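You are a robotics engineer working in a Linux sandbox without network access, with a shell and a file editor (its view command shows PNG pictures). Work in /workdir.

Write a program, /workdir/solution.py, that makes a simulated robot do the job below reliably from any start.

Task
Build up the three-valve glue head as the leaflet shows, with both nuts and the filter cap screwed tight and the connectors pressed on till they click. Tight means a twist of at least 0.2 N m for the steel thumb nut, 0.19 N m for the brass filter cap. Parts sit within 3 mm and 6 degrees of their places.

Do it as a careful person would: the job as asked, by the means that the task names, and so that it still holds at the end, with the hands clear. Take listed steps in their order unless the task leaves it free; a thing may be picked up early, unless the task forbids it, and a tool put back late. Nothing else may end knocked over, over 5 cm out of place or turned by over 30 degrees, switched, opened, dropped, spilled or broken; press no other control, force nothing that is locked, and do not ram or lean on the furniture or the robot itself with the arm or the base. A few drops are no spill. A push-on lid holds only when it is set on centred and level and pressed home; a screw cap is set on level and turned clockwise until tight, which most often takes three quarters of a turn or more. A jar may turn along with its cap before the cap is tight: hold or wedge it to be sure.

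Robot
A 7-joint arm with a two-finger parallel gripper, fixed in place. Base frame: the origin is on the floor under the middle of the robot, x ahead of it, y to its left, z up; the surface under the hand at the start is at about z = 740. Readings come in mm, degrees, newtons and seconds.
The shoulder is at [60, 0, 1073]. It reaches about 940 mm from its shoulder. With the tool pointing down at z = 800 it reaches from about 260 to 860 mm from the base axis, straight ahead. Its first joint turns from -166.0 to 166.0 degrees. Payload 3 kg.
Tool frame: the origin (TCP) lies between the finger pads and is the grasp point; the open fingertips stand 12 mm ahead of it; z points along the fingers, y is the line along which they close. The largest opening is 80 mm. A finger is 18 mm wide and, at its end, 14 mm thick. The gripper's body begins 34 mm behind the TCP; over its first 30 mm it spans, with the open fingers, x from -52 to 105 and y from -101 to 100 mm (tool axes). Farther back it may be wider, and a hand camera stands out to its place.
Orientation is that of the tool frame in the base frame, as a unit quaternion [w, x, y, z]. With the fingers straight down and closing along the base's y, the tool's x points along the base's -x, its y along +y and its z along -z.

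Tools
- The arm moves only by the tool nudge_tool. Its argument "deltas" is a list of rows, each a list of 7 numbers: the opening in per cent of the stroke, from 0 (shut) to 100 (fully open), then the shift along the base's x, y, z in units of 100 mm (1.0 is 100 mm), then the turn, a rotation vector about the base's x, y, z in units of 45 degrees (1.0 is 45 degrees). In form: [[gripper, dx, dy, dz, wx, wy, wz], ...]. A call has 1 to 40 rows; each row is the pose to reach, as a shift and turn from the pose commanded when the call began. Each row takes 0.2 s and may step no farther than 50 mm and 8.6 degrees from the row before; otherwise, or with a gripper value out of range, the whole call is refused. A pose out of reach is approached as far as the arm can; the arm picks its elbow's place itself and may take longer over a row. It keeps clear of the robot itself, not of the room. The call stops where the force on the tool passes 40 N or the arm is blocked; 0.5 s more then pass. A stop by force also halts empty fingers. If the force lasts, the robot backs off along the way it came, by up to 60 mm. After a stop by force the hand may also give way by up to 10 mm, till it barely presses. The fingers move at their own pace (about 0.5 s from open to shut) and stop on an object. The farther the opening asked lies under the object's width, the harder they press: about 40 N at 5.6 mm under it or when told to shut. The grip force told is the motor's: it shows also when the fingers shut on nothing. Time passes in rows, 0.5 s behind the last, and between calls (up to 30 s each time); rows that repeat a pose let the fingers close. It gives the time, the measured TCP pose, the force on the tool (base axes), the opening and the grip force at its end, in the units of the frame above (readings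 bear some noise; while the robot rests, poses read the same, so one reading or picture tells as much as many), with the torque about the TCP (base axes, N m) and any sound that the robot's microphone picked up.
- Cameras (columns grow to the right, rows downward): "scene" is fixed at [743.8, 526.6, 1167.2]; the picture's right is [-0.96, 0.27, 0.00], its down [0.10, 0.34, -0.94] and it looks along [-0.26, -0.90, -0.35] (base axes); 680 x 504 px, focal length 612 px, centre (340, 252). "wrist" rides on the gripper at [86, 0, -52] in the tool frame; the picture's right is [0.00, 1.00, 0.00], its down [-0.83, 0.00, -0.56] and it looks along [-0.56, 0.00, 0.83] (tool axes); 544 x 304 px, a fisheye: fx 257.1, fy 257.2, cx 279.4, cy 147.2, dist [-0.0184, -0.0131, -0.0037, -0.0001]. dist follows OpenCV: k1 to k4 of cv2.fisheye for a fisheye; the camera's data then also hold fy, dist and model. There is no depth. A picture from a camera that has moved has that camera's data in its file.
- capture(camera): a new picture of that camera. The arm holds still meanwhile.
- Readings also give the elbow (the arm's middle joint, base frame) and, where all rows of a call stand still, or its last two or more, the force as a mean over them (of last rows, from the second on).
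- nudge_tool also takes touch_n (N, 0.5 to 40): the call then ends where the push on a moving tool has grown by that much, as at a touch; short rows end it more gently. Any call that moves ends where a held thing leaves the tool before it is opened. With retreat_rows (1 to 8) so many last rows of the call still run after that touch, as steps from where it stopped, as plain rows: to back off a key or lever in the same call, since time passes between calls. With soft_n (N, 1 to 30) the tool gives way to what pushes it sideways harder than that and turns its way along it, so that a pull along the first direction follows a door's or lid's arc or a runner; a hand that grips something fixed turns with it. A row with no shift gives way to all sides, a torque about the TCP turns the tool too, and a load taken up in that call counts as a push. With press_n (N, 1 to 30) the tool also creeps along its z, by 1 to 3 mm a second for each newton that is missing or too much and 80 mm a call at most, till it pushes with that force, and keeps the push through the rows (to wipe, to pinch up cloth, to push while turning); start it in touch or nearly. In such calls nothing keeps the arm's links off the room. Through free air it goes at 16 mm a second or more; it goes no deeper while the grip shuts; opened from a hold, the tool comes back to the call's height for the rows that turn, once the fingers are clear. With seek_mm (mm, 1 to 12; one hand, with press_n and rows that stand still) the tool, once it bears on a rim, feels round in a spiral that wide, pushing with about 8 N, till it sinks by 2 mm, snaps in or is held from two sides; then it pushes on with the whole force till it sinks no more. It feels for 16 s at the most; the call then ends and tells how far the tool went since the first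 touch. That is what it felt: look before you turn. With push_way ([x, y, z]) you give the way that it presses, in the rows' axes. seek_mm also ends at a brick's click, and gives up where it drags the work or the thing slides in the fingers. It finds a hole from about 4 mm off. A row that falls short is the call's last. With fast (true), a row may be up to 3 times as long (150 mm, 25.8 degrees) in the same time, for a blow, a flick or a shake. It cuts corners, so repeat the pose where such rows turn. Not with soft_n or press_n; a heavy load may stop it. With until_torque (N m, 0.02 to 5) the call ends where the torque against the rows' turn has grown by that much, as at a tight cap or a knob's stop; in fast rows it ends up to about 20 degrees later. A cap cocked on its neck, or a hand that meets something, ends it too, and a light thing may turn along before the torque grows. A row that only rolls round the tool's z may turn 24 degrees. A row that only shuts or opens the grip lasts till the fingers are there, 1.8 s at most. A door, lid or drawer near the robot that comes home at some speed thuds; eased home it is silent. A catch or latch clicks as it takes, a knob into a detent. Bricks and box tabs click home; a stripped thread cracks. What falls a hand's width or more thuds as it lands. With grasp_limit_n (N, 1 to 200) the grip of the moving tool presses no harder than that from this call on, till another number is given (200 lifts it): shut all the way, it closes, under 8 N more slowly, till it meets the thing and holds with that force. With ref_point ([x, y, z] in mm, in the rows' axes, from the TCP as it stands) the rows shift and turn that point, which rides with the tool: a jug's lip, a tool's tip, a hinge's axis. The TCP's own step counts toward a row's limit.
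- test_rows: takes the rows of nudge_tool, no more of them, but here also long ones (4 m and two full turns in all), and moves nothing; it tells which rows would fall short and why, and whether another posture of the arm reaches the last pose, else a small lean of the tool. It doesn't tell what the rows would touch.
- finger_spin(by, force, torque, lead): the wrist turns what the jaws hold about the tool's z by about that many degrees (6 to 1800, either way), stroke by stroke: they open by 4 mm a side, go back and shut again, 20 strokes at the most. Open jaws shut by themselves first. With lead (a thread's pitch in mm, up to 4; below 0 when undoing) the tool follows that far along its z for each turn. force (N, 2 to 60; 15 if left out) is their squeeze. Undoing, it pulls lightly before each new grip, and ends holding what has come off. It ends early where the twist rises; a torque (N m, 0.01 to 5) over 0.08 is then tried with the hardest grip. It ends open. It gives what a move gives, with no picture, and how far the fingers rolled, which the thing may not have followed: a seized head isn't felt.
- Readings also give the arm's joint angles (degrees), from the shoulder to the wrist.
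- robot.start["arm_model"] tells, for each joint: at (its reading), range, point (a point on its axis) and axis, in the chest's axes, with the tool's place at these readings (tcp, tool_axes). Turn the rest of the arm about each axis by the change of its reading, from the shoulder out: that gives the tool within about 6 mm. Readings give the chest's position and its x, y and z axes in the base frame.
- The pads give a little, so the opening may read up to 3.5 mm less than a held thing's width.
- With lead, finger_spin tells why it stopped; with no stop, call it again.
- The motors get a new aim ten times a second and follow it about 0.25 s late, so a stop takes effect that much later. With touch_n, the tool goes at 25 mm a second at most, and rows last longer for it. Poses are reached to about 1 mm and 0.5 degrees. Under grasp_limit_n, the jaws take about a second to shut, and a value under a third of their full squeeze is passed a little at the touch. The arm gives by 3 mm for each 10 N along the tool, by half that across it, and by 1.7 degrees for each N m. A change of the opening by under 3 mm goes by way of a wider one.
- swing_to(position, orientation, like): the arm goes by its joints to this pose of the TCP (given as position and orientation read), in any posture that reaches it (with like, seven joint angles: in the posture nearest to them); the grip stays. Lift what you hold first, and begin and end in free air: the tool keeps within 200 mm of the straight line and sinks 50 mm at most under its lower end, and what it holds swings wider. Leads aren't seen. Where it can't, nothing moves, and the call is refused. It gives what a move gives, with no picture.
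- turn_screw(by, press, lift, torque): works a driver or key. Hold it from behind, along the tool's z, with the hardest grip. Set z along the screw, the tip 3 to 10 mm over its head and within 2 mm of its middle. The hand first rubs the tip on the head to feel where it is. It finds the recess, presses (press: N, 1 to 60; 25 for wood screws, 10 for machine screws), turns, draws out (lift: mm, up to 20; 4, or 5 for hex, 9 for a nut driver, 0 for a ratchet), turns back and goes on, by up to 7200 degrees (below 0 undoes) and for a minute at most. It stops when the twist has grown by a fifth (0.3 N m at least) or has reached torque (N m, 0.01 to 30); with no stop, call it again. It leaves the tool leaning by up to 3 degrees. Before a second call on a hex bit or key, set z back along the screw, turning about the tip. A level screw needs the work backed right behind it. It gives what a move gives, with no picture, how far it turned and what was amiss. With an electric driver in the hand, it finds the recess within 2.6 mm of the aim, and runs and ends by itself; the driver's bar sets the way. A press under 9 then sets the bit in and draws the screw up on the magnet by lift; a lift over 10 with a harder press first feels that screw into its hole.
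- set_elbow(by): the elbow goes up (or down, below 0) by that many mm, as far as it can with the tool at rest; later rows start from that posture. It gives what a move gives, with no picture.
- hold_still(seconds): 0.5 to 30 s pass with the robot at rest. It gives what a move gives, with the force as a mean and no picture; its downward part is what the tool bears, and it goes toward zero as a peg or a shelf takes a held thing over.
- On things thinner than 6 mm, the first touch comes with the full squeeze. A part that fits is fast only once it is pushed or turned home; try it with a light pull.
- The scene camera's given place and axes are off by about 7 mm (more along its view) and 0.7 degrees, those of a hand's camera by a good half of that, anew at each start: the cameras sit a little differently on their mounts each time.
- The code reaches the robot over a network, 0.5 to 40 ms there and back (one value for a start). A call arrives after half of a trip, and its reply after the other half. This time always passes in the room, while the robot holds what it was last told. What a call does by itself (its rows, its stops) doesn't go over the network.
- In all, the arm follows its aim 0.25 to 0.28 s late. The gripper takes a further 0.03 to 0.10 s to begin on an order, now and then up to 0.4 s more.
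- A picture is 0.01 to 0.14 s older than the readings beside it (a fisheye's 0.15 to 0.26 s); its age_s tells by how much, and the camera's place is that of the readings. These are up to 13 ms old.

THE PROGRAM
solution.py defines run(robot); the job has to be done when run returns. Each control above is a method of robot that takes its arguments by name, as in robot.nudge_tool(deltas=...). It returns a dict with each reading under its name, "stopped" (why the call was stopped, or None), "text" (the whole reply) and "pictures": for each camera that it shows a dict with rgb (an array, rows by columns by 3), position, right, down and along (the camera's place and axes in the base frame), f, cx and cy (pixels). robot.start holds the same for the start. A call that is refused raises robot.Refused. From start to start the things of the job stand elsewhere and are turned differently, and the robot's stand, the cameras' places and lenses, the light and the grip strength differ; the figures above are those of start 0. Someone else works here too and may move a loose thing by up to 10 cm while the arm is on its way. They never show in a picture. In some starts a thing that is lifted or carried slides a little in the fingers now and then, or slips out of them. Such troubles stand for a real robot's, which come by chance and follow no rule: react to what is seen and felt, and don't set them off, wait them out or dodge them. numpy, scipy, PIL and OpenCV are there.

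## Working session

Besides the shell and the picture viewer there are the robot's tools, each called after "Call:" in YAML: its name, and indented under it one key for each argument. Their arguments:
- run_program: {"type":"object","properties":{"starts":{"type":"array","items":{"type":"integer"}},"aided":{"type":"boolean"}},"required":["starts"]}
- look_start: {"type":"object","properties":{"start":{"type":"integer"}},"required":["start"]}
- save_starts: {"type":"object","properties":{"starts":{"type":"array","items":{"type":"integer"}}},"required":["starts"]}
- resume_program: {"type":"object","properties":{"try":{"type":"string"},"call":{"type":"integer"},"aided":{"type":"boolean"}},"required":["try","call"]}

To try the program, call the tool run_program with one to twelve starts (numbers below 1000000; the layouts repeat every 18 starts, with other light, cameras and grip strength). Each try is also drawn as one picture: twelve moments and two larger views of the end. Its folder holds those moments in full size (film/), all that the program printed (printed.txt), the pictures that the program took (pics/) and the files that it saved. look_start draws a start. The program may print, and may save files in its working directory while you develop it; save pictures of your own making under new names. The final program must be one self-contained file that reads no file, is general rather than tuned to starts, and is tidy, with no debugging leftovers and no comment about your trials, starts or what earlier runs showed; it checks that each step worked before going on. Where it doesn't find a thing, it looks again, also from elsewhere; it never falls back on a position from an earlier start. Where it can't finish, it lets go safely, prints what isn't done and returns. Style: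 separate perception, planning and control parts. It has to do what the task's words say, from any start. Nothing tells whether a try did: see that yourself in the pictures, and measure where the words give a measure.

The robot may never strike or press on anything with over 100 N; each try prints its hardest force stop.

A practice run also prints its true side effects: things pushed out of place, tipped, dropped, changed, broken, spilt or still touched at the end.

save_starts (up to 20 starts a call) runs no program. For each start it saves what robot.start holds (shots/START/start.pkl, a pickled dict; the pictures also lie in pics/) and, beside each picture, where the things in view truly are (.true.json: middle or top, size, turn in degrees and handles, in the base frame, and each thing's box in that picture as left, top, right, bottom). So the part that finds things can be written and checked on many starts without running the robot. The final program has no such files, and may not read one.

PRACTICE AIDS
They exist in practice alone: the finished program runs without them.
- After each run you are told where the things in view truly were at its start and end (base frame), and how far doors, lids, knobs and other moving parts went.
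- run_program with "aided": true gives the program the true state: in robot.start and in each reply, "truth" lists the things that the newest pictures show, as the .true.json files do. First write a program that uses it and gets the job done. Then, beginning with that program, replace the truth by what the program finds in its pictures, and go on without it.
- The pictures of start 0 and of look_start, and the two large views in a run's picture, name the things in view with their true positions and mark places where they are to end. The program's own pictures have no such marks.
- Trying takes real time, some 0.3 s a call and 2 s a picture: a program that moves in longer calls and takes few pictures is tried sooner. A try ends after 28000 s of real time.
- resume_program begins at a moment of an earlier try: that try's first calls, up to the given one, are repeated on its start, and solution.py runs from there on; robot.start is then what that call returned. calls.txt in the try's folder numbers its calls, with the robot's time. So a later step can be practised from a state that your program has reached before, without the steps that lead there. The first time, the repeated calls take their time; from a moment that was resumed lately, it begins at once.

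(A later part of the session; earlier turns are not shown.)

```bash
cd /workdir/dev; cat p4_bench.py p5_plan.py
```

```text
# ----------------------------------------------------------------------------------------------
# Perception: what stands where on the bench
# ----------------------------------------------------------------------------------------------

# Which of the six numbers of a twist are free for a thing on a level, and for one between the pads (tool frame).
ON_LEVEL = np.array([1, 1, 0, 0, 0, 1.0])
BETWEEN_PADS = np.array([1, 0, 1, 0, 1, 0.0])


def bench_bearing(view):
    """The direction in which the view shows the table top within the arm's reach, or None."""
    points = lattice(range(-700, 701, 20), range(-700, 701, 20), [TABLE])
    points = points[np.abs(np.hypot(points[:, 0], points[:, 1]) - 500) < 200]
    pixels = view.project(points)
    green = sample(view.shows('table'), pixels) * view.frames(pixels)
    return bearing(green @ points) if green.sum() > 100 else None


def find_manifold(views):
    """Seeks the manifold's bright top, then slides the whole shape along it, either way round, to fit the edges."""
    evidence = Evidence('deck', views, [])
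    spots = evidence.hints(np.eye(4), 900, 900, TABLE + DECK, lambda p: abs(np.hypot(p[..., 0], p[..., 1]) - 580) < 280)
    best, found = 0.2, None
    for score, deck in evidence.matches(spots, [Rest('deck')], TABLE + DECK)[:4]:
        fit(deck, views, 10 * ON_LEVEL, off=10)
        middle = deck.shape.middle[0]
        for slide, flip in itertools.product(range(-40, 41, 10), (0, 180)):
            body = Body('manifold', deck.pose @ shift(middle + slide) @ turn(Z, flip) @ shift(-middle, 0, -DECK))
            merit = fit(body, views, 10 * ON_LEVEL, off=8) ** 2 * (score + 0.3)
            if merit > best:
                best, found = merit, body
    return found


def align_camera(close, wide, manifold):
    """Learns how the camera sits, and the manifold's exact place, from close views all round it and wider ones.

    Gives the share of the manifold's outline that then lies on edges in the close views.
    """
    usable = []
    for view in close:
        trials = [Body('manifold', shift(*offset) @ manifold.pose) for offset in lattice(*[range(-18, 19, 9)] * 2, [0])]
        shares = [fit(body, [view], (8, 8, 4, 0.5, 0.5, 1.5), off=6) for body in trials]
        best = trials[int(np.argmax(shares))]
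        if fit(best, [view], (8, 8, 4, 0.5, 0.5, 1.5)) > 0.45:
            view.wobble = inverse(view.pose) @ manifold.pose @ inverse(best.pose) @ view.pose
            usable.append(view)
    if len(usable) < 3:
        return 0.0
    calibrate(usable, [manifold], [15 * ON_LEVEL], spans=(2, 4, 3, 2))
    calibrate(usable + wide, [manifold], [15 * ON_LEVEL], spans=(3, 2, 1.5))
    return fit(manifold, usable, 0 * ON_LEVEL, off=0)


def match_leaflet(views, manifold, poses, margin):
    """The leaflet at that pose at which its lower border best has paper on the inside and table on the outside.

    Also gives the share of the border for which a view shows so.
    """
    def seen(colour, grow):
        half = LEAFLET_HALF_WIDTH + grow
        border = np.vstack([lattice(np.linspace(-half, half, 15), [0], [-grow]),
                            lattice((-half, half), [0], (20, 45, 70))])
        points = apply(LEAFLET_LEAN, border) @ poses[:, :3, :3].transpose(0, 2, 1) + poses[:, None, :3, 3]
        return np.array([sample(view.shows(colour) * view.free([manifold]), view.project(points),
                                border=cv2.BORDER_CONSTANT) for view in views])

    votes = seen('thing', -margin) * seen('table', margin)
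    best = (votes.max(0) + votes.mean(0)).mean(1).argmax()
    return Body('leaflet', poses[best]), votes[:, best].max(0).mean()


def find_leaflet(views, manifold):
    places = np.array([manifold.pose @ shift(*place) for place in lattice(range(-300, 351, 8), range(100, 451, 6))])
    leaflet, share = max((match_leaflet(views, manifold, places @ turn(Z, yaw), 7) for yaw in range(-24, 25, 2)),
                         key=lambda match: match[1])
    return leaflet if share > 0.5 and fit(leaflet, views, 10 * ON_LEVEL, [manifold], off=8) > 0.3 else None


def refine_leaflet(views, manifold, leaflet):
    moves = lattice(range(-20, 21, 2), range(-20, 21, 2), np.arange(-3, 3.1, 0.5))
    return match_leaflet(views, manifold, np.array([leaflet.pose @ shift(x, y) @ turn(Z, yaw) for x, y, yaw in moves]), 3)[0]


def map_ground(views, frame, known):
    """Heights over the table, on a 5 mm grid in the frame, of the walls and of whatever else no known body explains.

    A room is convex, so there is no wall between the robot and the table top that was seen.
    Also gives where on that grid a part may lie.
    """
    pitch = 5
    size = np.array(Room.SIZE) // pitch
    cells = lattice(range(size[0]), range(size[1]), [0]) * pitch + (*Room.LOW + pitch / 2, 0)
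    layers = [np.dstack([view.shows('table'), view.shows('thing')]) * view.free(known)[..., None] for view in views]

    def votes(height):
        points = apply(frame, cells + height * Z).reshape(*size, 3)
        return sum(sample(layer, view.project(points), border=cv2.BORDER_CONSTANT) > 0.6
                   for view, layer in zip(views, layers))

    def hull(spots):
        return cv2.fillConvexPoly(np.zeros(size, np.uint8), cv2.convexHull(np.int32(spots[:, ::-1])), 1) > 0

    green, other = np.moveaxis(votes(0), 2, 0)
    labels = ndimage.label(ndimage.binary_opening(green > 2 * other, iterations=3))[0]
    top = np.argwhere(labels == 1 + np.bincount(labels.ravel(), minlength=2)[1:].argmax())
    stand = (apply(inverse(frame), SHOULDER + 200 * spokes(12))[:, :2] - Room.LOW) / pitch
    clutter = (other > 0) & hull(top)
    bulky = ndimage.binary_dilation(ndimage.binary_opening(clutter & (green == 0), iterations=7), iterations=5)
    ground = np.zeros(size)
    for seen, assumed, breadth in ((0, 30, 2), (30, 60, 2), (60, 120, 5), (120, 280, 7)):
        clutter = ndimage.binary_opening(clutter & (votes(seen)[..., 0] == 0), iterations=breadth)
        ground[clutter] = assumed
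    ground[~hull(np.vstack([top, stand]))] = 1000
    return ground, ndimage.binary_erosion(hull(top), iterations=2) & ~bulky


def look_alikes(body):
    """The body, and poses of it that a rough match of silhouettes does not tell from its own."""
    moves = [np.eye(4)]
    if body.kind in ('bar', 'rack'):
        moves += [shift(x) for x in (-20, -10, 10, 20)]
    elif body.kind in PERIODS and tilt_of(body.pose) % 170 < 20:
        moves += [turn(Z, yaw) for yaw in (90, 180, 270)]
    return [Body(body.kind, body.pose @ move) for move in moves]


def refit(body, views, others, starts, doubt, frame=None):
    """The best fit of the body from several first poses, and the share of its outline that found an edge."""
    trials = [Body(body.kind, start) for start in starts]
    shares = [fit(trial, views, doubt, others, off=3, frame=frame) for trial in trials]
    best = int(np.argmax(np.array(shares) - 0.05 * (np.arange(len(shares)) > 0)))
    return trials[best], shares[best]


def slide_in_hand(body, view, others):
    """How a held body has slid between the pads, as a move in the tool's frame; None if it has stayed put."""
    def trial(move, doubt):
        frame = view.tool @ move
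        moved = Body(body.kind, frame @ inverse(view.tool) @ body.pose)
        share = fit(moved, [view], doubt, others, frame=frame)
        slide = twist_of(inverse(view.tool) @ moved.pose @ inverse(body.pose) @ view.tool) * BETWEEN_PADS
        return share - 0.003 * abs(slide[4]) - 0.01 * np.linalg.norm(slide[:3]), slide

    still = trial(np.eye(4), (0.5, 0.7, 0.5, 0.1, 0.5, 0.5))[0]
    best, slide = max((trial(shift(x, 0, z) @ turn(Y, pitch), (1.5, 0.7, 1.5, 0.1, 3, 0.5))
                       for x, z, pitch in lattice((-5, 0, 5), (-4, 0, 4, 8), range(-24, 25, 8))), key=lambda t: t[0])
    return nudged(np.eye(4), slide) if best > max(0.35, still + 0.1) else None


class Bench:
    """What is known of the things on the bench.

    fitted: the bodies on their seats, by kind and number of the seat.
    suspects: for each kind, places where a picture hinted at one without showing it for sure.
    phantoms: bodies that were seen where the fingers then found nothing.
    """
    SEARCH_ORDER = ('bar', 'cap', 'tube', 'seal', 'rack', 'coil', 'connector', 'nut', 'filter', 'plunger')
    CONVINCING, CONFIRMING, SUSPICIOUS = 0.45, 0.27, 0.2

    def __init__(self, manifold, leaflet, views):
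        self.manifold, self.leaflet, self.leaflet_home = manifold, leaflet, leaflet.middle
        self.loose, self.fitted, self.suspects, self.phantoms = [], {}, {}, []
        self.chart(views)

    @property
    def bodies(self):
        return [self.manifold, self.leaflet, *self.loose, *self.fitted.values()]

    def besides(self, body):
        return [other for other in self.bodies if other is not body]

    def chart(self, views):
        self.ground, self.top = map_ground(views, self.manifold.pose, self.bodies)

    def room(self, without=None):
        return Room(self.manifold.pose, self.ground, self.besides(without))

    def seat(self, kind, index):
        if kind == 'connector' and ('coil', index) in self.fitted:
            return self.fitted['coil', index].pose @ SOCKET
        return self.manifold.pose @ PARTS[kind].seats[index]

    def built_up_to(self, kind):
        """What will stand on the bench for good when the turn has come for the last part of the kind."""
        earlier = STEPS[:STEPS.index((kind, len(PARTS[kind].seats) - 1))]
        return [self.manifold, self.leaflet, *self.of_kind('rack'), *[Body(step[0], self.seat(*step)) for step in earlier]]

    def add(self, body):
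        """Counts the body as loose, and strikes from the map the patch that it made there while it was unknown."""
        cells = lattice(*map(range, self.top.shape)) * 5 + Room.LOW
        near = np.linalg.norm(cells - apply(inverse(self.manifold.pose), body.middle)[:2], axis=1) < body.shape.radius + 35
        self.ground[near.reshape(self.top.shape) & self.top] = 0
        self.loose.append(body)

    def on_table(self, points):
        cells = (apply(inverse(self.manifold.pose), points)[..., :2] - Room.LOW) // 5
        cells = np.clip(cells.astype(int), 0, np.subtract(self.top.shape, 1))
        return self.top[cells[..., 0], cells[..., 1]]

    def of_kind(self, kind):
        return [b for b in self.loose if b.kind == kind]

    def missing(self, kind):
        count = len(PARTS[kind].seats) if kind in PARTS else 1
        return count - sum(b.kind == kind for b in self.bodies)

    def is_clear(self, body):
        """Whether the body's core lies outside all that is known."""
        core = (body.points + 2 * body.middle) / 3
        return all(other.shape.clearance(apply(inverse(other.pose), core)).min() > 0
                   for other in self.bodies + self.phantoms)

    def confirm(self, body, views):
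        """Takes the exact place of a loose body from the views. False if they don't show it there."""
        others = self.besides(body)
        evidence, trials = Evidence(body.kind, views, others), look_alikes(body)
        merits = [evidence.merit(trial, fit(trial, views, (2, 2, 0, 0, 0, 4), others)) for trial in trials]
        best = int(np.argmax(np.array(merits) - 0.05 * (np.arange(len(trials)) > 0)))
        if merits[best] > self.CONFIRMING:
            body.pose = trials[best].pose
        return merits[best] > self.CONFIRMING

    def review(self, views):
        """Forgets the loose things that the views have in plain sight and do not show where they were."""
        for body in list(self.loose):
            clear = [view for view in views if view.scale(body.middle) > 0.7
                     and view.sees(body.points[body.points[:, 2] >= body.middle[2]], self.besides(body)).mean() > 0.9]
            if clear and not self.confirm(body, clear):
                self.loose.remove(body)

    def candidates(self, kind, views, area, spins, level):
        """Bodies of the kind that the views show in the area, each with its merit, the best first."""
        evidence = Evidence(kind, views, self.bodies)
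        rests = [Rest(kind, spin) for spin in spins]
        spots = evidence.hints(*area, level + np.mean([rest.height for rest in rests]), self.on_table)
        tried, found = [], []
        for _, match in evidence.matches(spots, rests, level):
            same = any(np.linalg.norm(match.middle - b.middle) < 5 and abs(match.pose[2] - b.pose[2]).max() < 0.1
                       for b in tried)
            if not same and len(tried) < 3 * len(rests) + 3 * self.missing(kind):
                tried.append(match)
                for body in look_alikes(match):
                    if fit(body, views, (5, 5, 0, 0, 0, 10), self.bodies, off=4) > 0.3:
                        merit = evidence.merit(body, fit(body, views, 3 * ON_LEVEL, self.bodies))
                        found.append((merit - 0.05 * (tilt_of(body.pose) > 135), body))
        return sorted(found, key=lambda entry: -entry[0])

    def search(self, views, area, tumbled=False):
        """Adds the missing things that the views show in the area (a frame and two half widths)."""
        for kind in self.SEARCH_ORDER:
            if kind == 'plunger':
                self.stock_rack(views)
            spins = [np.eye(4)] * (kind != 'plunger') + (PARTS[kind].lies if tumbled and kind in PARTS else [])
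            if views and spins and self.missing(kind):
                for merit, body in self.candidates(kind, views, area, spins, TABLE):
                    if merit > self.SUSPICIOUS and self.missing(kind) and self.is_clear(body):
                        if merit > self.CONVINCING:
                            self.add(body)
                        else:
                            self.suspects.setdefault(kind, []).append(body.middle)

    def stock_rack(self, views):
        for rack, slot in itertools.product(self.of_kind('rack'), RACK_SLOTS):
            body = Body('plunger', rack.pose @ slot)
            if self.missing('plunger') and all(distance(b.pose, body.pose) > 10 for b in self.of_kind('plunger')):
                if fit(body, views, ON_LEVEL, self.bodies, off=2) > 0.5:
                    self.loose.append(body)

    def on_seat(self, kind, index, views):
        """The part as the views show it on or just over its seat, or None."""
        seat = self.seat(kind, index)
        body, share = refit(Body(kind, seat), views, self.bodies, [shift(z=up) @ seat for up in (0, 4, 8, 12)],
                            (0.5, 0.5, 3, 1.5, 1.5, 4), seat)
        return body if share > self.CONVINCING and body.place[2] > seat[2, 3] - 3 else None

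    def sits_right(self, body, index):
        error = twist_of(inverse(self.seat(body.kind, index)) @ body.pose)
        twisted = body.kind in PERIODS and abs(error[5]) > 2.5
        return not twisted and np.linalg.norm(error[:3]) < 2.2 and np.linalg.norm(error[3:5]) < 4.5

    def enter(self, body, index):
        """Counts the body as fitted. A coil keeps the turn that it was seen to have, for its connector's sake."""
        seat = self.seat(body.kind, index)
        twist = twist_of(inverse(seat) @ body.pose)[5] if body.kind == 'coil' else 0
        self.fitted[body.kind, index] = Body(body.kind, seat @ turn(Z, twist))

    def locate_coil(self, index, view, held):
        coil = self.fitted['coil', index]
        seen, share = refit(coil, [view], [*self.besides(coil), held], [coil.pose], (0.5, 0.5, 0.2, 0.2, 0.2, 2), coil.pose)
        if share > 0.4:
            coil.pose = seen.pose

# ----------------------------------------------------------------------------------------------
# Planning: reach, room, routes and grasps
# ----------------------------------------------------------------------------------------------

SHOULDER = np.array([60.0, 0.0, 1073.0])
UPPER_ARM, FOREARM, WRIST_BACK, WRIST_ASIDE = 326.6, 392.8, 207.0, 88.0
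DOWN = np.diag([-1.0, 1.0, -1.0, 1.0])
ROLL_RANGE = (-207.0, 117.0)
BITE, SNUG = 6.0, 8.0

# The arm's outer links as balls: how far each lies along the forearm and along the sixth joint's axis from the wrist.
BALL_RADIUS = 53.0
FOREARM_BALLS = np.array([(0, -3), (0, 40), (0, 80), (60, 0), (60, 65), (120, 0), (120, 50), (180, 15), (240, 0)])


def stance_of(pose):
    """A tool pose as six numbers: its place, its lean from straight down and its roll, near the last joint's angle."""
    along, joint = pose[:3, 2], Posture(pose).last_joint
    lean = unit([along[1], -along[0], 0]) * angle_between(along, -Z)
    roll = bearing(pose[:3, 3] - SHOULDER) - yaw_of(turn(lean, -1) @ pose @ DOWN)
    return np.r_[pose[:3, 3], lean[:2], joint + wrap(roll - joint)]


def pose_of(stance):
    yaw = bearing(stance[:3] - SHOULDER) - stance[5]
    return shift(*stance[:3]) @ turn([*stance[3:5], 0], 1) @ turn(Z, yaw) @ DOWN


class Posture:
    """The arm at a tool pose with its elbow up; or, given the last joint's reading, as it really stands.

    stretch: the distance from shoulder to wrist. bend: how much more steeply than the forearm the tool points down.
    """

    def __init__(self, pose, last_joint=None):
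        along = pose[:3, 2]
        flange = pose[:3, 3] - WRIST_BACK * along
        ahead = unit(np.cross(along, np.cross(flange - SHOULDER, along)))
        for _ in range(3):
            line = flange - WRIST_ASIDE * ahead - SHOULDER
            stretch, out = np.linalg.norm(line), unit(line * (1, 1, 0))
            dip = np.arccos(np.clip((stretch ** 2 + FOREARM ** 2 - UPPER_ARM ** 2) / (2 * stretch * FOREARM), -1, 1))
            slope, pitch = bearing([line @ out, line[2]]) - np.degrees(dip) - 12, bearing([along @ out, along[2]])
            angle = np.radians(max(slope, pitch + 15))
            forearm = np.cos(angle) * out + np.sin(angle) * Z
            ahead = unit(forearm - (forearm @ along) * along)
        if last_joint is not None:
            ahead = -(pose @ turn(Z, -last_joint))[:3, 0]
        wrist = flange - WRIST_ASIDE * ahead
        self.last_joint = wrap(45 - bearing(-ahead @ pose[:3, :3])) - 45
        self.stretch, self.bend = np.linalg.norm(wrist - SHOULDER), slope - pitch
        self.balls = np.vstack([wrist + FOREARM_BALLS @ [-forearm, np.cross(ahead, along)],
                                flange + np.outer((0, 40, 80), along)])


def strain(pose):
    """How awkward a tool pose is for the arm: 0 at ease, infinite out of reach."""
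    posture = Posture(pose)
    stretch, bend, roll, twist = posture.stretch, posture.bend, posture.last_joint, abs(posture.last_joint + 45)
    if not (200 < stretch < UPPER_ARM + FOREARM - 1.5 and bend > -15 and ROLL_RANGE[0] < roll < ROLL_RANGE[1]):
        return np.inf
    excess = np.maximum(0, [260 - stretch, stretch - 690, stretch - 706, 15 - bend, twist - 115, twist - 142])
    return float(excess @ (0.5, 0.5, 2, 0.5, 0.25, 1.5))


class Room:
    """The heights of all that stands on and round the bench, as a map in the manifold's frame with 1 mm cells."""
    LOW, SIZE = np.array([-800, -700]), (1600, 1300)
    MARGINS = {6: 0.0, 4: 4.0, 2: 16.0, 1: 30.0, 0: 45.0}
    TRAVEL_MARGIN, TALLEST_LOOSE = 10, 50.0
    ARM_MARGIN, LEAST_ARM_MARGIN = 35.0, 7.0
    BLOCKS = lattice(range(-22, 23), range(-22, 23)).astype(int)

    def __init__(self, frame, ground, bodies):
        self.frame, self.back = frame, inverse(frame)
        self.heights = cv2.resize(np.float32(ground), self.SIZE[::-1], interpolation=cv2.INTER_NEAREST)
        self.layers = {}
        for body in bodies:
            for solid in body.shape.solids:
                self.stamp(solid, self.back @ body.pose)

    def stamp(self, solid, pose):
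        corners = apply(pose, solid.corners)
        spots = corners[:, :2] - self.LOW
        low = np.clip(np.floor(spots.min(0)).astype(int), 0, np.subtract(self.SIZE, 1))
        high = np.clip(np.ceil(spots.max(0)).astype(int) + 1, low + 1, self.SIZE)
        inside = np.zeros(high - low, np.uint8)
        cv2.fillConvexPoly(inside, cv2.convexHull(np.int32((spots - low)[:, ::-1] * 16)), 1, cv2.LINE_8, 4)
        x, y = np.ogrid[low[0]:high[0], low[1]:high[1]]
        roof = np.full(inside.shape, corners[:, 2].max())
        for plane in solid.planes:
            normal = pose[:3, :3] @ plane[:3]
            if normal[2] > 0.3:
                offset = plane[3] + normal @ (pose[:3, 3] - (*self.LOW, 0))
                roof = np.minimum(roof, (offset - normal[0] * x - normal[1] * y) / normal[2])
        patch = self.heights[low[0]:high[0], low[1]:high[1]]
        np.maximum(patch, roof * inside, out=patch)

    def grown(self, margin):
        if margin not in self.layers:
            disc = cv2.getStructuringElement(cv2.MORPH_ELLIPSE, (2 * margin + 1,) * 2)
            self.layers[margin] = cv2.dilate(self.heights, disc)
        return self.layers[margin]

    def cloud(self, pose, points):
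        """The map cells and the heights of points that ride with the tool."""
        local = apply(self.back @ pose, points)
        cells = np.clip((local[:, :2] - self.LOW + 0.5).astype(int), 0, np.subtract(self.SIZE, 1))
        return tuple(cells.T), local[:, 2]

    def coarse(self):
        return self.heights.reshape(self.SIZE[0] // 4, 4, -1, 4).max((1, 3))

    def under(self, balls):
        """For each of the arm's balls and each 4 mm block round it: the level distance and the height over it."""
        local = apply(self.back, balls)
        blocks = ((local[:, None, :2] - self.LOW) // 4).astype(int) + self.BLOCKS
        tops = self.coarse[tuple(np.moveaxis(np.clip(blocks, 0, np.subtract(self.coarse.shape, 1)), 2, 0))]
        return 4 * np.hypot(*self.BLOCKS.T), local[:, 2:] - tops

    def arm_gap(self, balls):
        aside, over = self.under(balls)
        return np.hypot(aside, np.maximum(over, 0)).min() - BALL_RADIUS

    def cramp(self, pose, points):
        """A cost that grows as the way straight down to the pose gets narrow; infinite where it is blocked."""
        cells, heights = self.cloud(pose, points)
        cost = np.inf
        for margin in sorted(self.MARGINS):
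            if (self.grown(margin)[cells] > heights).any():
                break
            cost = self.MARGINS[margin]
        gap = self.arm_gap(Posture(pose).balls) if cost < np.inf else 0
        return cost + 2 * max(0.0, self.ARM_MARGIN - gap) if gap > self.LEAST_ARM_MARGIN + 2 else np.inf

    def safe_height(self, pose, points):
        """The least height of the tool at which it can travel there, also over a part that was moved unseen."""
        cells, heights = self.cloud(pose, points)
        hand = (np.maximum(self.grown(self.TRAVEL_MARGIN)[cells], self.TALLEST_LOOSE) - heights).max()
        aside, over = self.under(Posture(pose).balls)
        dome = (BALL_RADIUS + self.ARM_MARGIN) ** 2 - aside ** 2
        return pose[2, 3] + max(hand + self.TRAVEL_MARGIN, (np.sqrt(dome[dome > 0]) - over[:, dome > 0]).max())

    def ease(self, top, spots):
        """For spots on the table top (a mask with 5 mm cells): the room round them, and how handy they are."""
        room = 5 * cv2.distanceTransform(np.uint8((self.heights[::5, ::5] < 2) & top), cv2.DIST_L2, 5)
        room = room[tuple(np.array(self.cloud(np.eye(4), spots)[0]) // 5)]
        reach = np.hypot(*(spots - SHOULDER)[:, :2].T)
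        return room, np.minimum(room, 140) - 0.5 * np.maximum(0, np.abs(reach - 520) - 90)

    def clearings(self, top, near):
        """A few spots on the table top with much room round them and at an easy reach."""
        spots = apply(self.frame, np.pad(np.argwhere(top) * 5 + self.LOW, ((0, 0), (0, 1))))
        room, merit = self.ease(top, spots)
        merit = np.where(room > 40, merit - 0.04 * np.linalg.norm(spots - near, axis=1), -np.inf)
        chosen = []
        while len(chosen) < 4 and merit.max(initial=-np.inf) > -np.inf:
            chosen.append(spots[merit.argmax()])
            merit[np.linalg.norm(spots - chosen[-1], axis=1) < 70] = -np.inf
        return chosen


def route(start, goal, room, points):
    """Legs from start to goal: straight up, across no higher than need be, straight down. None if there is no way."""
    a, b = stance_of(start), stance_of(goal)
    length = np.hypot(*(b - a)[:2]) + 2 * (abs(b[5] - a[5]) + 2 * np.hypot(*(b - a)[3:5]))
    if length < 6:
        return [[start, goal]]
    along = np.linspace(0, length, int(length / 10) + 2)
    for pull in (0, 80, 160, 260):
        stances = a + np.outer(along / length, b - a)
        inward = unit((SHOULDER - stances[:, :3]) * (1, 1, 0))
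        stances[:, :3] += inward * pull * np.sin(np.pi * along / length)[:, None]
        needs = np.array([room.safe_height(pose_of(s), points) for s in stances])
        slope = 0.7 * np.maximum(0, np.abs(along - along[:, None]) - 25)
        stances[:, 2] = np.maximum(stances[:, 2], (needs - slope).max(1))
        across = [pose_of(s) for s in stances]
        if stances[:, 2].max() < TABLE + 520 and all(np.isfinite(strain(p)) for p in across[2:-2]):
            return [[start, across[0]], across, [across[-1], goal]]
    return None


def outlook(camera, target, span, roll, pitch):
    """The tool pose from which the hand camera sees the target from so far off, clear of the fingers.

    camera: its pose in the tool frame. pitch: how far the hand tips to make it look more steeply down.
    """
    pose = turn(Z, bearing(target - SHOULDER) - roll) @ turn(Y, pitch) @ DOWN
    return shift(*target - apply(pose @ camera, span * unit([0, -0.08, 1]))) @ pose
```

```bash
cd /workdir/dev; cat p5b_grasp.py p6_arm.py
```

```text
def fanned(kind):
    """The turns about its z that leave a part the same."""
    return [turn(Z, yaw) for yaw in range(0, 360, PERIODS.get(kind, 5))]


@functools.lru_cache(None)
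def holds_of(kind):
    """Each way to hold a kind of part, as the tool's pose in its frame and the grip; from above first."""
    holds = []
    for lean, grip in itertools.product(sorted(range(-180, 180, 5), key=abs), PARTS[kind].grips):
        hold = grip.frame @ turn(Y, lean) @ DOWN @ shift(z=-BITE)
        if SHAPES[kind].clearance(apply(hold, hand_points(round(grip.width + SNUG)))).min() > 0:
            holds.append((hold, grip))
    return holds


def slant(pose):
    """The cost of a tool pose that leans, or whose fingers do not close along a level line."""
    lean, skew = angle_between(pose[:3, 2], -Z), abs(angle_between(pose[:3, 1], Z) - 90)
    return 0.6 * lean + 3 * skew if lean < 56 and skew < 16 else np.inf


def nearest_rest(kind, pose):
    """The rest into which a part settles from the pose, as its tilt, and how far it has to tip for that."""
    def tip(spin):
        return angle_between(spin[2, :3], pose[2, :3]) if kind in PERIODS else abs(tilt_of(spin) - tilt_of(pose))

    spin = min([np.eye(4)] * (kind != 'plunger') + PARTS[kind].lies, key=tip)
    return tilt_of(spin), tip(spin)


class Grasp:
    """A pose of the tool at a part, with the opening of the fingers there and its cost."""

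    def __init__(self, pose=None, opening=0, cost=np.inf):
        self.pose, self.opening, self.cost = pose, opening, cost


class Transfer:
    """One carry of a body: its grip, the tool's pose in its frame, and the grasps where it is taken and left."""

    def __init__(self, body=None, grip=None, hold=None, take=Grasp(), leave=Grasp()):
        self.body, self.grip, self.hold, self.take, self.leave = body, grip, hold, take, leave
        self.cost = take.cost + leave.cost


class Shove:
    """The shut fingertips bear on a point of a body and slide it along the table by the move."""
    OPENING = 2

    def __init__(self, body, contact, move):
        self.body, self.contact, self.move, self.start = body, contact, move, Grasp()

    def course(self, share=1.0):
        """The poses through which the body slides and turns over so much of the move."""
        shape, step, contact, poses = self.body.shape, share * self.move / 8, self.contact, [self.body.pose]
        for _ in range(8):
            lever = (contact - apply(poses[-1], shape.middle)) * (1, 1, 0)
            spin = np.degrees(np.cross(lever, step)[2] / (lever @ lever + (0.55 * shape.radius) ** 2))
            poses.append(shift(*contact + step) @ turn(Z, spin) @ shift(*-contact) @ poses[-1])
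            contact = contact + step
        return poses


def top_spots(body):
    """The middle of the body's top, and spots all round it a little inside its edge."""
    top = body.points[body.points[:, 2] > body.points[:, 2].max() - 2]
    middle = np.r_[(top.min(0) + top.max(0))[:2] / 2, top[:, 2].max()]
    rays = (top[np.unique((top @ spokes(8).T).argmax(0))] - middle) * (1, 1, 0)
    return [middle, *(middle + ray * max(0.6, 1 - 12 / np.linalg.norm(ray)) for ray in rays if np.linalg.norm(ray) > 6)]


def skew_of(kind, grip, hold):
    """By how much the pads are out of square with the part's sides."""
    closing = hold[:3, 1]
    square = grip.frame[:3, 1] if kind in PERIODS else closing * (1, 1, 0)
    return 90 - abs(90 - angle_between(square, closing))


def fingertips(pose, width):
    """The height of the lowest corner of either finger's end, taken so far apart."""
    corners = apply(pose, lattice((-9, 9), (-1, 1), [12]) * (1, width / 2, 1))
    return corners[:, 2].reshape(2, 2).min(0)


class Planner:
    """Plans how a loose body gets to its seat. barred: tool poses that have proved to be out of reach."""
    DETOUR = 200.0

    def __init__(self, bench, body, seat, barred):
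        self.bench, self.body, self.seat, self.barred = bench, body, seat, barred
        self.kind, self.part = body.kind, PARTS[body.kind]
        self.room = bench.room(without=body)
        yaws = (0, 10, -10, 20, -20) if self.kind in PERIODS else (0,)
        self.skews = [lattice(yaws, cants) for cants in ((0,), (5, -5, 10, -10, 15, -15))]

    def plan(self):
        """A transfer straight to the seat, or else one that leaves the part lying better."""
        best = self.direct()
        return best if best.body else self.aside()

    def aside(self):
        """A transfer to a clearing, gripped squarely if may be."""
        best = self.by_way_of_table(self.skews[0])
        return best if best.body else self.by_way_of_table(self.skews[1])

    def allows(self, pose):
        return not any(distance(pose, bar) < 30 and np.linalg.norm(gap(pose, bar)[1]) < 9 for bar in self.barred)

    def choose(self, options, width, plays, roll=-45.0, pull=0.03):
        """The best grasp among poses with their costs. plays: how much wider than the part the fingers may open."""
        best = Grasp()
        options = [(cost + slant(pose), pose) for cost, pose in options]
        options = [(cost + strain(pose) + pull * abs(Posture(pose).last_joint - roll), pose)
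                   for cost, pose in options if cost < np.inf]
        for cost, pose in sorted(options, key=lambda option: option[0]):
            if cost >= best.cost:
                break
            if self.allows(pose):
                for rank, play in enumerate(plays):
                    opening = round(width + play)
                    total = cost + 8 * rank + self.room.cramp(pose, hand_points(opening))
                    best = min(best, Grasp(pose, opening, total), key=lambda grasp: grasp.cost)
        return best

    def taking(self, hold, grip, skews=((0, 0),)):
        """The best grasp with the hold where the part is, and the hold that it gives with the fingertips off the ground.

        skews: by how much the hand may come askew to the part, turned about the upright and canted to one finger's side.
        """
        best, floor = Grasp(), self.body.points[:, 2].min() + 1.8
        poses = [pose for pose in (self.body.pose @ spin @ hold for spin in fanned(self.kind)) if pose[2, 2] < -0.5]
        for yaw, cant in skews:
            plays = (SNUG + 0.7 * abs(yaw) + 0.3 * abs(cant),) if yaw or cant else (2 * SNUG, SNUG)
            options = []
            for pose in poses if 4 * abs(yaw) + 3 * abs(cant) < best.cost else ():
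                pivot = shift(*apply(pose, BITE * Z))
                pose = pivot @ turn(Z, yaw) @ turn(np.cross(pose[:3, 1], Z), cant) @ inverse(pivot) @ pose
                lift = max(0.0, floor - fingertips(pose, grip.width + plays[0] + 2 * FINGER).min())
                if fingertips(pose, grip.width).max() + lift < pivot[2, 3] - 1.5:
                    options.append((grip.cost + 2 * lift + 4 * abs(yaw), shift(z=lift) @ pose))
            best = min(best, self.choose(options, grip.width, plays), key=lambda grasp: grasp.cost)
        return best, None if best.pose is None else inverse(self.body.pose) @ best.pose

    def seating(self, hold, grip, roll):
        """The best grasp with which the part, so held, is put on its seat."""
        pressed = self.part.thread or self.kind == 'connector'
        if skew_of(self.kind, grip, hold) > 4 or pressed and angle_between(hold[:3, 2], -Z) > 2.5:
            return Grasp()
        options = [(0.0, self.seat @ spin @ hold) for spin in fanned(self.kind)]
        return self.choose(options, grip.width, (SNUG, SNUG - 3), *((-160.0, 0.15) if self.part.thread else (roll,)))

    def direct(self):
        best = Transfer()
        for hold, grip in holds_of(self.kind):
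            if slant(hold) + grip.cost < best.cost:
                take, held = self.taking(hold, grip)
                if take.cost + slant(hold) < best.cost:
                    leave = self.seating(held, grip, stance_of(take.pose)[5])
                    best = min(best, Transfer(self.body, grip, held, take, leave), key=lambda t: t.cost)
        return best

    def lowerings(self, hold, grip):
        """Tool poses over the origin from which the part, so held, settles on a level, with their costs."""
        found = []
        for lean in range(-55, 56, 5):
            tool = turn(Y, lean) @ DOWN
            tilt, tip = nearest_rest(self.kind, tool @ inverse(hold))
            height = -apply(tool @ inverse(hold), self.body.shape.corners)[:, 2].min()
            fall = max(0.0, 1.5 - height - apply(tool, hand_points(round(grip.width)))[:, 2].min())
            if fall < 9:
                cost = self.DETOUR + 150 * round(tilt / 90) + 3 * (tip + fall) + 200 * (tip > 21)
                found.append((cost, shift(z=height + fall) @ tool))
        return sorted(found, key=lambda option: option[0] + slant(option[1]))

    def laying(self, hold, grip):
        """The best grasp with which the part, so held, is set down where there is room, as upright as may be."""
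        best = Grasp()
        for cost, tool in self.lowerings(hold, grip):
            if cost + slant(tool) < best.cost:
                poses = [shift(*spot) @ turn(Z, yaw) @ tool for spot in self.clearings for yaw in range(0, 360, 15)]
                leave = self.choose([(cost + self.prospect(pose @ inverse(hold)), pose) for pose in poses],
                                    grip.width, (2 * SNUG + skew_of(self.kind, grip, hold) / 3,))
                best = min(best, leave, key=lambda grasp: grasp.cost)
        return best

    def by_way_of_table(self, skews):
        options, best = [], Transfer()
        for hold, grip in holds_of(self.kind):
            take, held = self.taking(hold, grip, skews)
            for cost, tool in self.lowerings(held, grip)[:1] if take.cost < np.inf else ():
                options.append((take.cost + cost + slant(tool), grip, held, take))
        for least, grip, held, take in sorted(options, key=lambda option: option[0]):
            if least < best.cost:
                best = min(best, Transfer(self.body, grip, held, take, self.laying(held, grip)), key=lambda t: t.cost)
        return best

    def within_grasp(self, limit=np.inf):
        return any(self.taking(hold, grip, skews)[0].cost < limit for skews in self.skews for hold, grip in holds_of(self.kind))

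    def supposing(self, bodies=None, pose=None):
        """A planner for the part among other bodies, or at another pose."""
        other = copy.copy(self)
        other.body = self.body if pose is None else Body(self.kind, pose)
        other.room = self.room if bodies is None else Room(self.room.frame, self.bench.ground, bodies)
        return other

    def hindrance(self):
        """The nearest loose part without which this one could be gripped, or None."""
        others = self.bench.besides(self.body)
        movable = [body for body in others if body in self.bench.loose and body.kind not in ('rack', 'plunger')]
        for body in sorted(movable, key=lambda body: distance(body.pose, self.body.pose)):
            rest = [other for other in others if other is not body]
            if distance(body.pose, self.body.pose) < 260 and self.supposing(rest).within_grasp():
                return body
        return None

    def easing(self):
        """A short push on the leaflet's near corner, back and inward, after which the part could be gripped; or None."""
        leaflet = self.bench.leaflet
        side = np.sign(apply(inverse(leaflet.pose), self.body.middle)[0])
        spot = apply(leaflet.pose, (side * (LEAFLET_HALF_WIDTH - 20), -14, 5))
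        shove = Shove(leaflet, spot, leaflet.pose[:3, :3] @ (-23 * side, 40, 0))
        moved = Body('leaflet', shove.course(0.85)[-1])
        rest = [body for body in self.bench.besides(self.body) if body is not leaflet]
        if np.linalg.norm(moved.middle - self.bench.leaflet_home) < 42 and self.supposing([*rest, moved]).within_grasp():
            return shove if self.aim(shove, self.touches(spot), self.bench.room(without=leaflet)) else None
        return None

    def shoving(self):
        """A drag on the part's top that takes it to where it can be gripped, or else to where there is more room.

        Also tells which of the two it is.
        """
        body, spots, fallback = self.body, top_spots(self.body), None
        moves = [turn(Z, yaw_of(self.room.frame) + heading)[:3, 0] * length
                 for length, heading in lattice((35, 80), range(0, 360, 30))]
        starts = [self.touches(spot + 1.5 * Z) for spot in spots]
        options = [(Shove(body, spot, move), poses) for spot, poses in zip(spots, starts) for move in moves if poses]
        goals = [body.middle] + [apply(shove.course()[-1], body.shape.middle) for shove, _ in options]
        gains = self.room.ease(self.bench.top, np.array(goals))[1]
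        gains = gains[1:] - gains[0] - [0.2 * np.linalg.norm(shove.move) + 0.5 * poses[0].cost for shove, poses in options]
        for k in np.argsort(-gains):
            shove, poses = options[k]
            rubs = [np.count_nonzero(self.room.grown(1)[self.room.cloud(pose @ inverse(body.pose), body.points)[0]] > 1)
                    for pose in shove.course()]
            if max(rubs) <= rubs[0] and not rubs[-1] and self.aim(shove, poses, self.room):
                there = self.supposing(pose=shove.course()[-1])
                if any(there.taking(hold, grip)[0].cost < 150 for hold, grip in holds_of(self.kind)):
                    return shove, True
                fallback = fallback or shove
        return fallback, False

    def touches(self, spot):
        """The best poses in which the lowest edge of the shut fingertips is at the spot."""
        found, points = [], hand_points(Shove.OPENING)
        for lean, yaw in lattice(range(-54, 55, 3), range(0, 360, 10)):
            tool = turn(Z, yaw_of(self.room.frame) + yaw) @ turn(Y, lean) @ DOWN
            pose = shift(*spot - apply(tool, (-9 * np.sign(lean), 0, 12))) @ tool
            cost = slant(pose) + self.whole_room.cramp(pose, points)
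            if cost < np.inf and self.allows(pose):
                found.append(Grasp(pose, Shove.OPENING, cost + strain(pose)))
        return sorted((start for start in found if start.cost < np.inf), key=lambda start: start.cost)[:30]

    @staticmethod
    def aim(shove, starts, room):
        """Gives the shove that start from which the hand has the most room on its way. False if there is none."""
        for start in starts:
            if start.cost < shove.start.cost:
                way = [shift(*share * shove.move) @ start.pose for share in np.linspace(0.1, 1, 7)]
                cost = start.cost + strain(way[-1]) + max(room.cramp(pose, hand_points(start.opening)) for pose in way)
                shove.start = min(shove.start, Grasp(start.pose, start.opening, cost), key=lambda grasp: grasp.cost)
        return shove.start.cost < np.inf

    def whole_room(self):
        return self.bench.room()

    def clearings(self):
        return self.room.clearings(self.bench.top, self.body.place)

    def upright_holds(self):
        return [(hold, grip) for hold, grip in holds_of(self.kind)
                if slant(hold) < 1 and self.seating(hold, grip, -45.0).cost < np.inf]

    def prospect(self, pose):
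        """How awkward it will be to take the part again from the pose."""
        if tilt_of(pose) > 45:
            tipping = shift(*pose[:3, 3]) @ turn(Z, bearing(pose[:3, 2])) @ turn(Y, 45) @ DOWN
            return min(100.0, strain(tipping))
        if self.kind not in PERIODS:
            return 0.0
        return min([100.0] + [grip.cost + strain(pose @ spin @ hold)
                              for hold, grip in self.upright_holds for spin in fanned(self.kind)])


def free_sweep(room, pose, points):
    """The longest span of rolls through which the upright hand turns at the pose without touching anything."""
    rolls = np.arange(-170.0, 81.0, 5.0)
    stance = stance_of(pose)[:5]
    labels, count = ndimage.label([room.cramp(pose_of(np.r_[stance, roll]), points) <= Room.MARGINS[4] for roll in rolls])
    if not count:
        return 0.0, 0.0
    span = rolls[labels == 1 + np.bincount(labels)[1:].argmax()]
    return span[0], span[-1]

# ----------------------------------------------------------------------------------------------
# Control: moving the arm
# ----------------------------------------------------------------------------------------------


class Trouble(Exception):
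    """A step that did not work out."""


class OutOfReach(Trouble):
    """The arm cannot get to a pose; nothing has moved."""


class Slip(Trouble):
    """The part has left the fingers."""


def paced(poses, step, angle=8.0):
    """Rows along the poses (the first is where the tool is), none longer than step or turning more than angle."""
    gaps = [np.linalg.norm(gap(a, b), axis=1) for a, b in zip(poses, poses[1:])]
    clock = np.r_[0, np.cumsum([max(move / step, spin / angle) + 1e-6 for move, spin in gaps])]
    marks = np.interp(np.linspace(0, clock[-1], int(clock[-1]) + 2)[1:], clock, np.arange(len(poses)))
    firsts = np.minimum(marks.astype(int), len(poses) - 2)
    return [between(poses[k], poses[k + 1], mark - k) for k, mark in zip(firsts, marks)]


class Arm:
    """The arm, the gripper and the hand camera. Moves are reckoned from the pose as it was last read."""
    COMPLIANCE = np.array([0.15, 0.15, 0.3])

    def __init__(self, robot):
        self.robot = robot
        self.reading = robot.start
        self.opening = self.width
        self.mount = Mount()
        self.camera = inverse(self.pose) @ View(robot.start['pictures']['wrist']).told
        self.loaded = False
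        self.clicks = 0

    @property
    def pose(self):
        w, x, y, z = self.reading['orientation']
        pose = shift(*self.reading['position'])
        pose[:3, :3] = Rotation.from_quat([x, y, z, w]).as_matrix()
        return pose

    @property
    def width(self):
        return float(self.reading['width'])

    @property
    def force(self):
        return np.array(self.reading.get('mean force', self.reading['wrist_force']), float)

    @property
    def joints(self):
        return self.reading['joint angles']

    def rows(self, start, poses):
        """The poses as shifts and turns from start; a turn runs on past half a circle without a jump."""
        grip, rows, last = float(np.clip(self.opening / 0.8, 0, 100)), [], np.zeros(3)
        for move, spin in (gap(start, pose) for pose in poses):
            last = min(spin, spin - 360 * unit(spin), key=lambda choice: np.linalg.norm(choice - last))
            rows.append([grip, *map(float, np.r_[move / 100, last / 45])])
        return rows

    def send(self, poses, **options):
        """Runs the rows, in as many calls as they need. False if one was stopped."""
        start = self.pose
        while poses:
            turned = np.cumsum([np.linalg.norm(gap(a, b)[1]) for a, b in zip([start, *poses], poses[:40])])
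            count = max(1, np.count_nonzero(turned < 170))
            try:
                self.reading = self.robot.nudge_tool(deltas=self.rows(start, poses[:count]), **options)
            except self.robot.Refused as refusal:
                raise Trouble(f'a move was refused ({refusal})') from refusal
            self.clicks += 'snap' in str(self.reading.get('heard'))
            if self.loaded and (self.width < 4 or 'left the tool' in str(self.reading['stopped'])):
                raise Slip('the part slipped out of the fingers')
            if self.reading['stopped']:
                return False
            start, poses = poses[count - 1], poses[count:]
        return True

    def move(self, goal, step=20.0, rest=0, **options):
        return self.send(paced([self.pose, goal], step) + [goal] * rest, **options)

    def rise(self, height, step=15.0, **options):
        return self.move(shift(z=height) @ self.pose, step, **options)

    def raise_elbow(self):
        """Brings the elbow back up where it has wandered aside, provided that the wrist is high enough to swing."""
        if abs(self.joints[2]) > 28 and Posture(self.pose, self.joints[6]).balls[0, 2] > TABLE + 270:
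            self.reading = self.robot.set_elbow(by=200)

    def reaches(self, legs):
        """Asks the robot whether it can run along the legs."""
        poses = paced([self.pose, *itertools.chain(*legs)], 80, 25)[:39] + [legs[-1][-1]]
        return 'would fall short' not in self.robot.test_rows(deltas=self.rows(self.pose, poses))['text']

    def follow(self, legs):
        """Runs the legs of a route, slowly on the way up and down, and comes to rest at their ends."""
        rows = []
        for leg, speed in zip(legs, (15, 25 if self.loaded else 42, 15)):
            if len(leg) > 2 or distance(*leg) > 1 or len(legs) == 1:
                rows += paced(leg, speed) + [leg[-1]]
        if not self.send(rows + rows[-1:]):
            raise Trouble(f'the arm was stopped on its way ({self.reading["stopped"]})')

    def settle(self, goal, slack=0.45):
        """Takes out the small error with which a pose is reached."""
        for _ in range(6):
            move, spin = gap(self.pose, goal)
            if np.hypot(*move[:2]) < slack and abs(move[2]) < 2 * slack and np.linalg.norm(spin) < 0.7:
                return
            if np.linalg.norm(self.force) > 6 or not self.move(between(self.pose, goal, 0.85), 10, rest=1):
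                return

    def unload(self, keep=0.0):
        """Gives way to the force on the tool, so that nothing springs when the fingers open. keep: a push to leave."""
        if 'mean force' not in self.reading:
            self.send([self.pose] * 3)
        for _ in range(4):
            excess, axes = self.force - keep * Z, self.pose[:3, :3]
            if np.linalg.norm(excess) < 4:
                return
            self.move(shift(*0.8 * axes @ (self.COMPLIANCE * (excess @ axes))) @ self.pose, 3, rest=3)

    def squeeze(self, force):
        """Shuts the fingers; a little higher up if they catch on something."""
        self.opening = 0.0
        if not self.send([self.pose] * 2, grasp_limit_n=force):
            self.rise(1, rest=5)

    def open(self, width):
        self.opening, self.loaded = width, False
        self.send([self.pose] * 2)

    def look(self):
        reply = self.robot.capture(camera='wrist')
        return View(reply['pictures']['wrist'], self.mount, self.pose, self.width)
```

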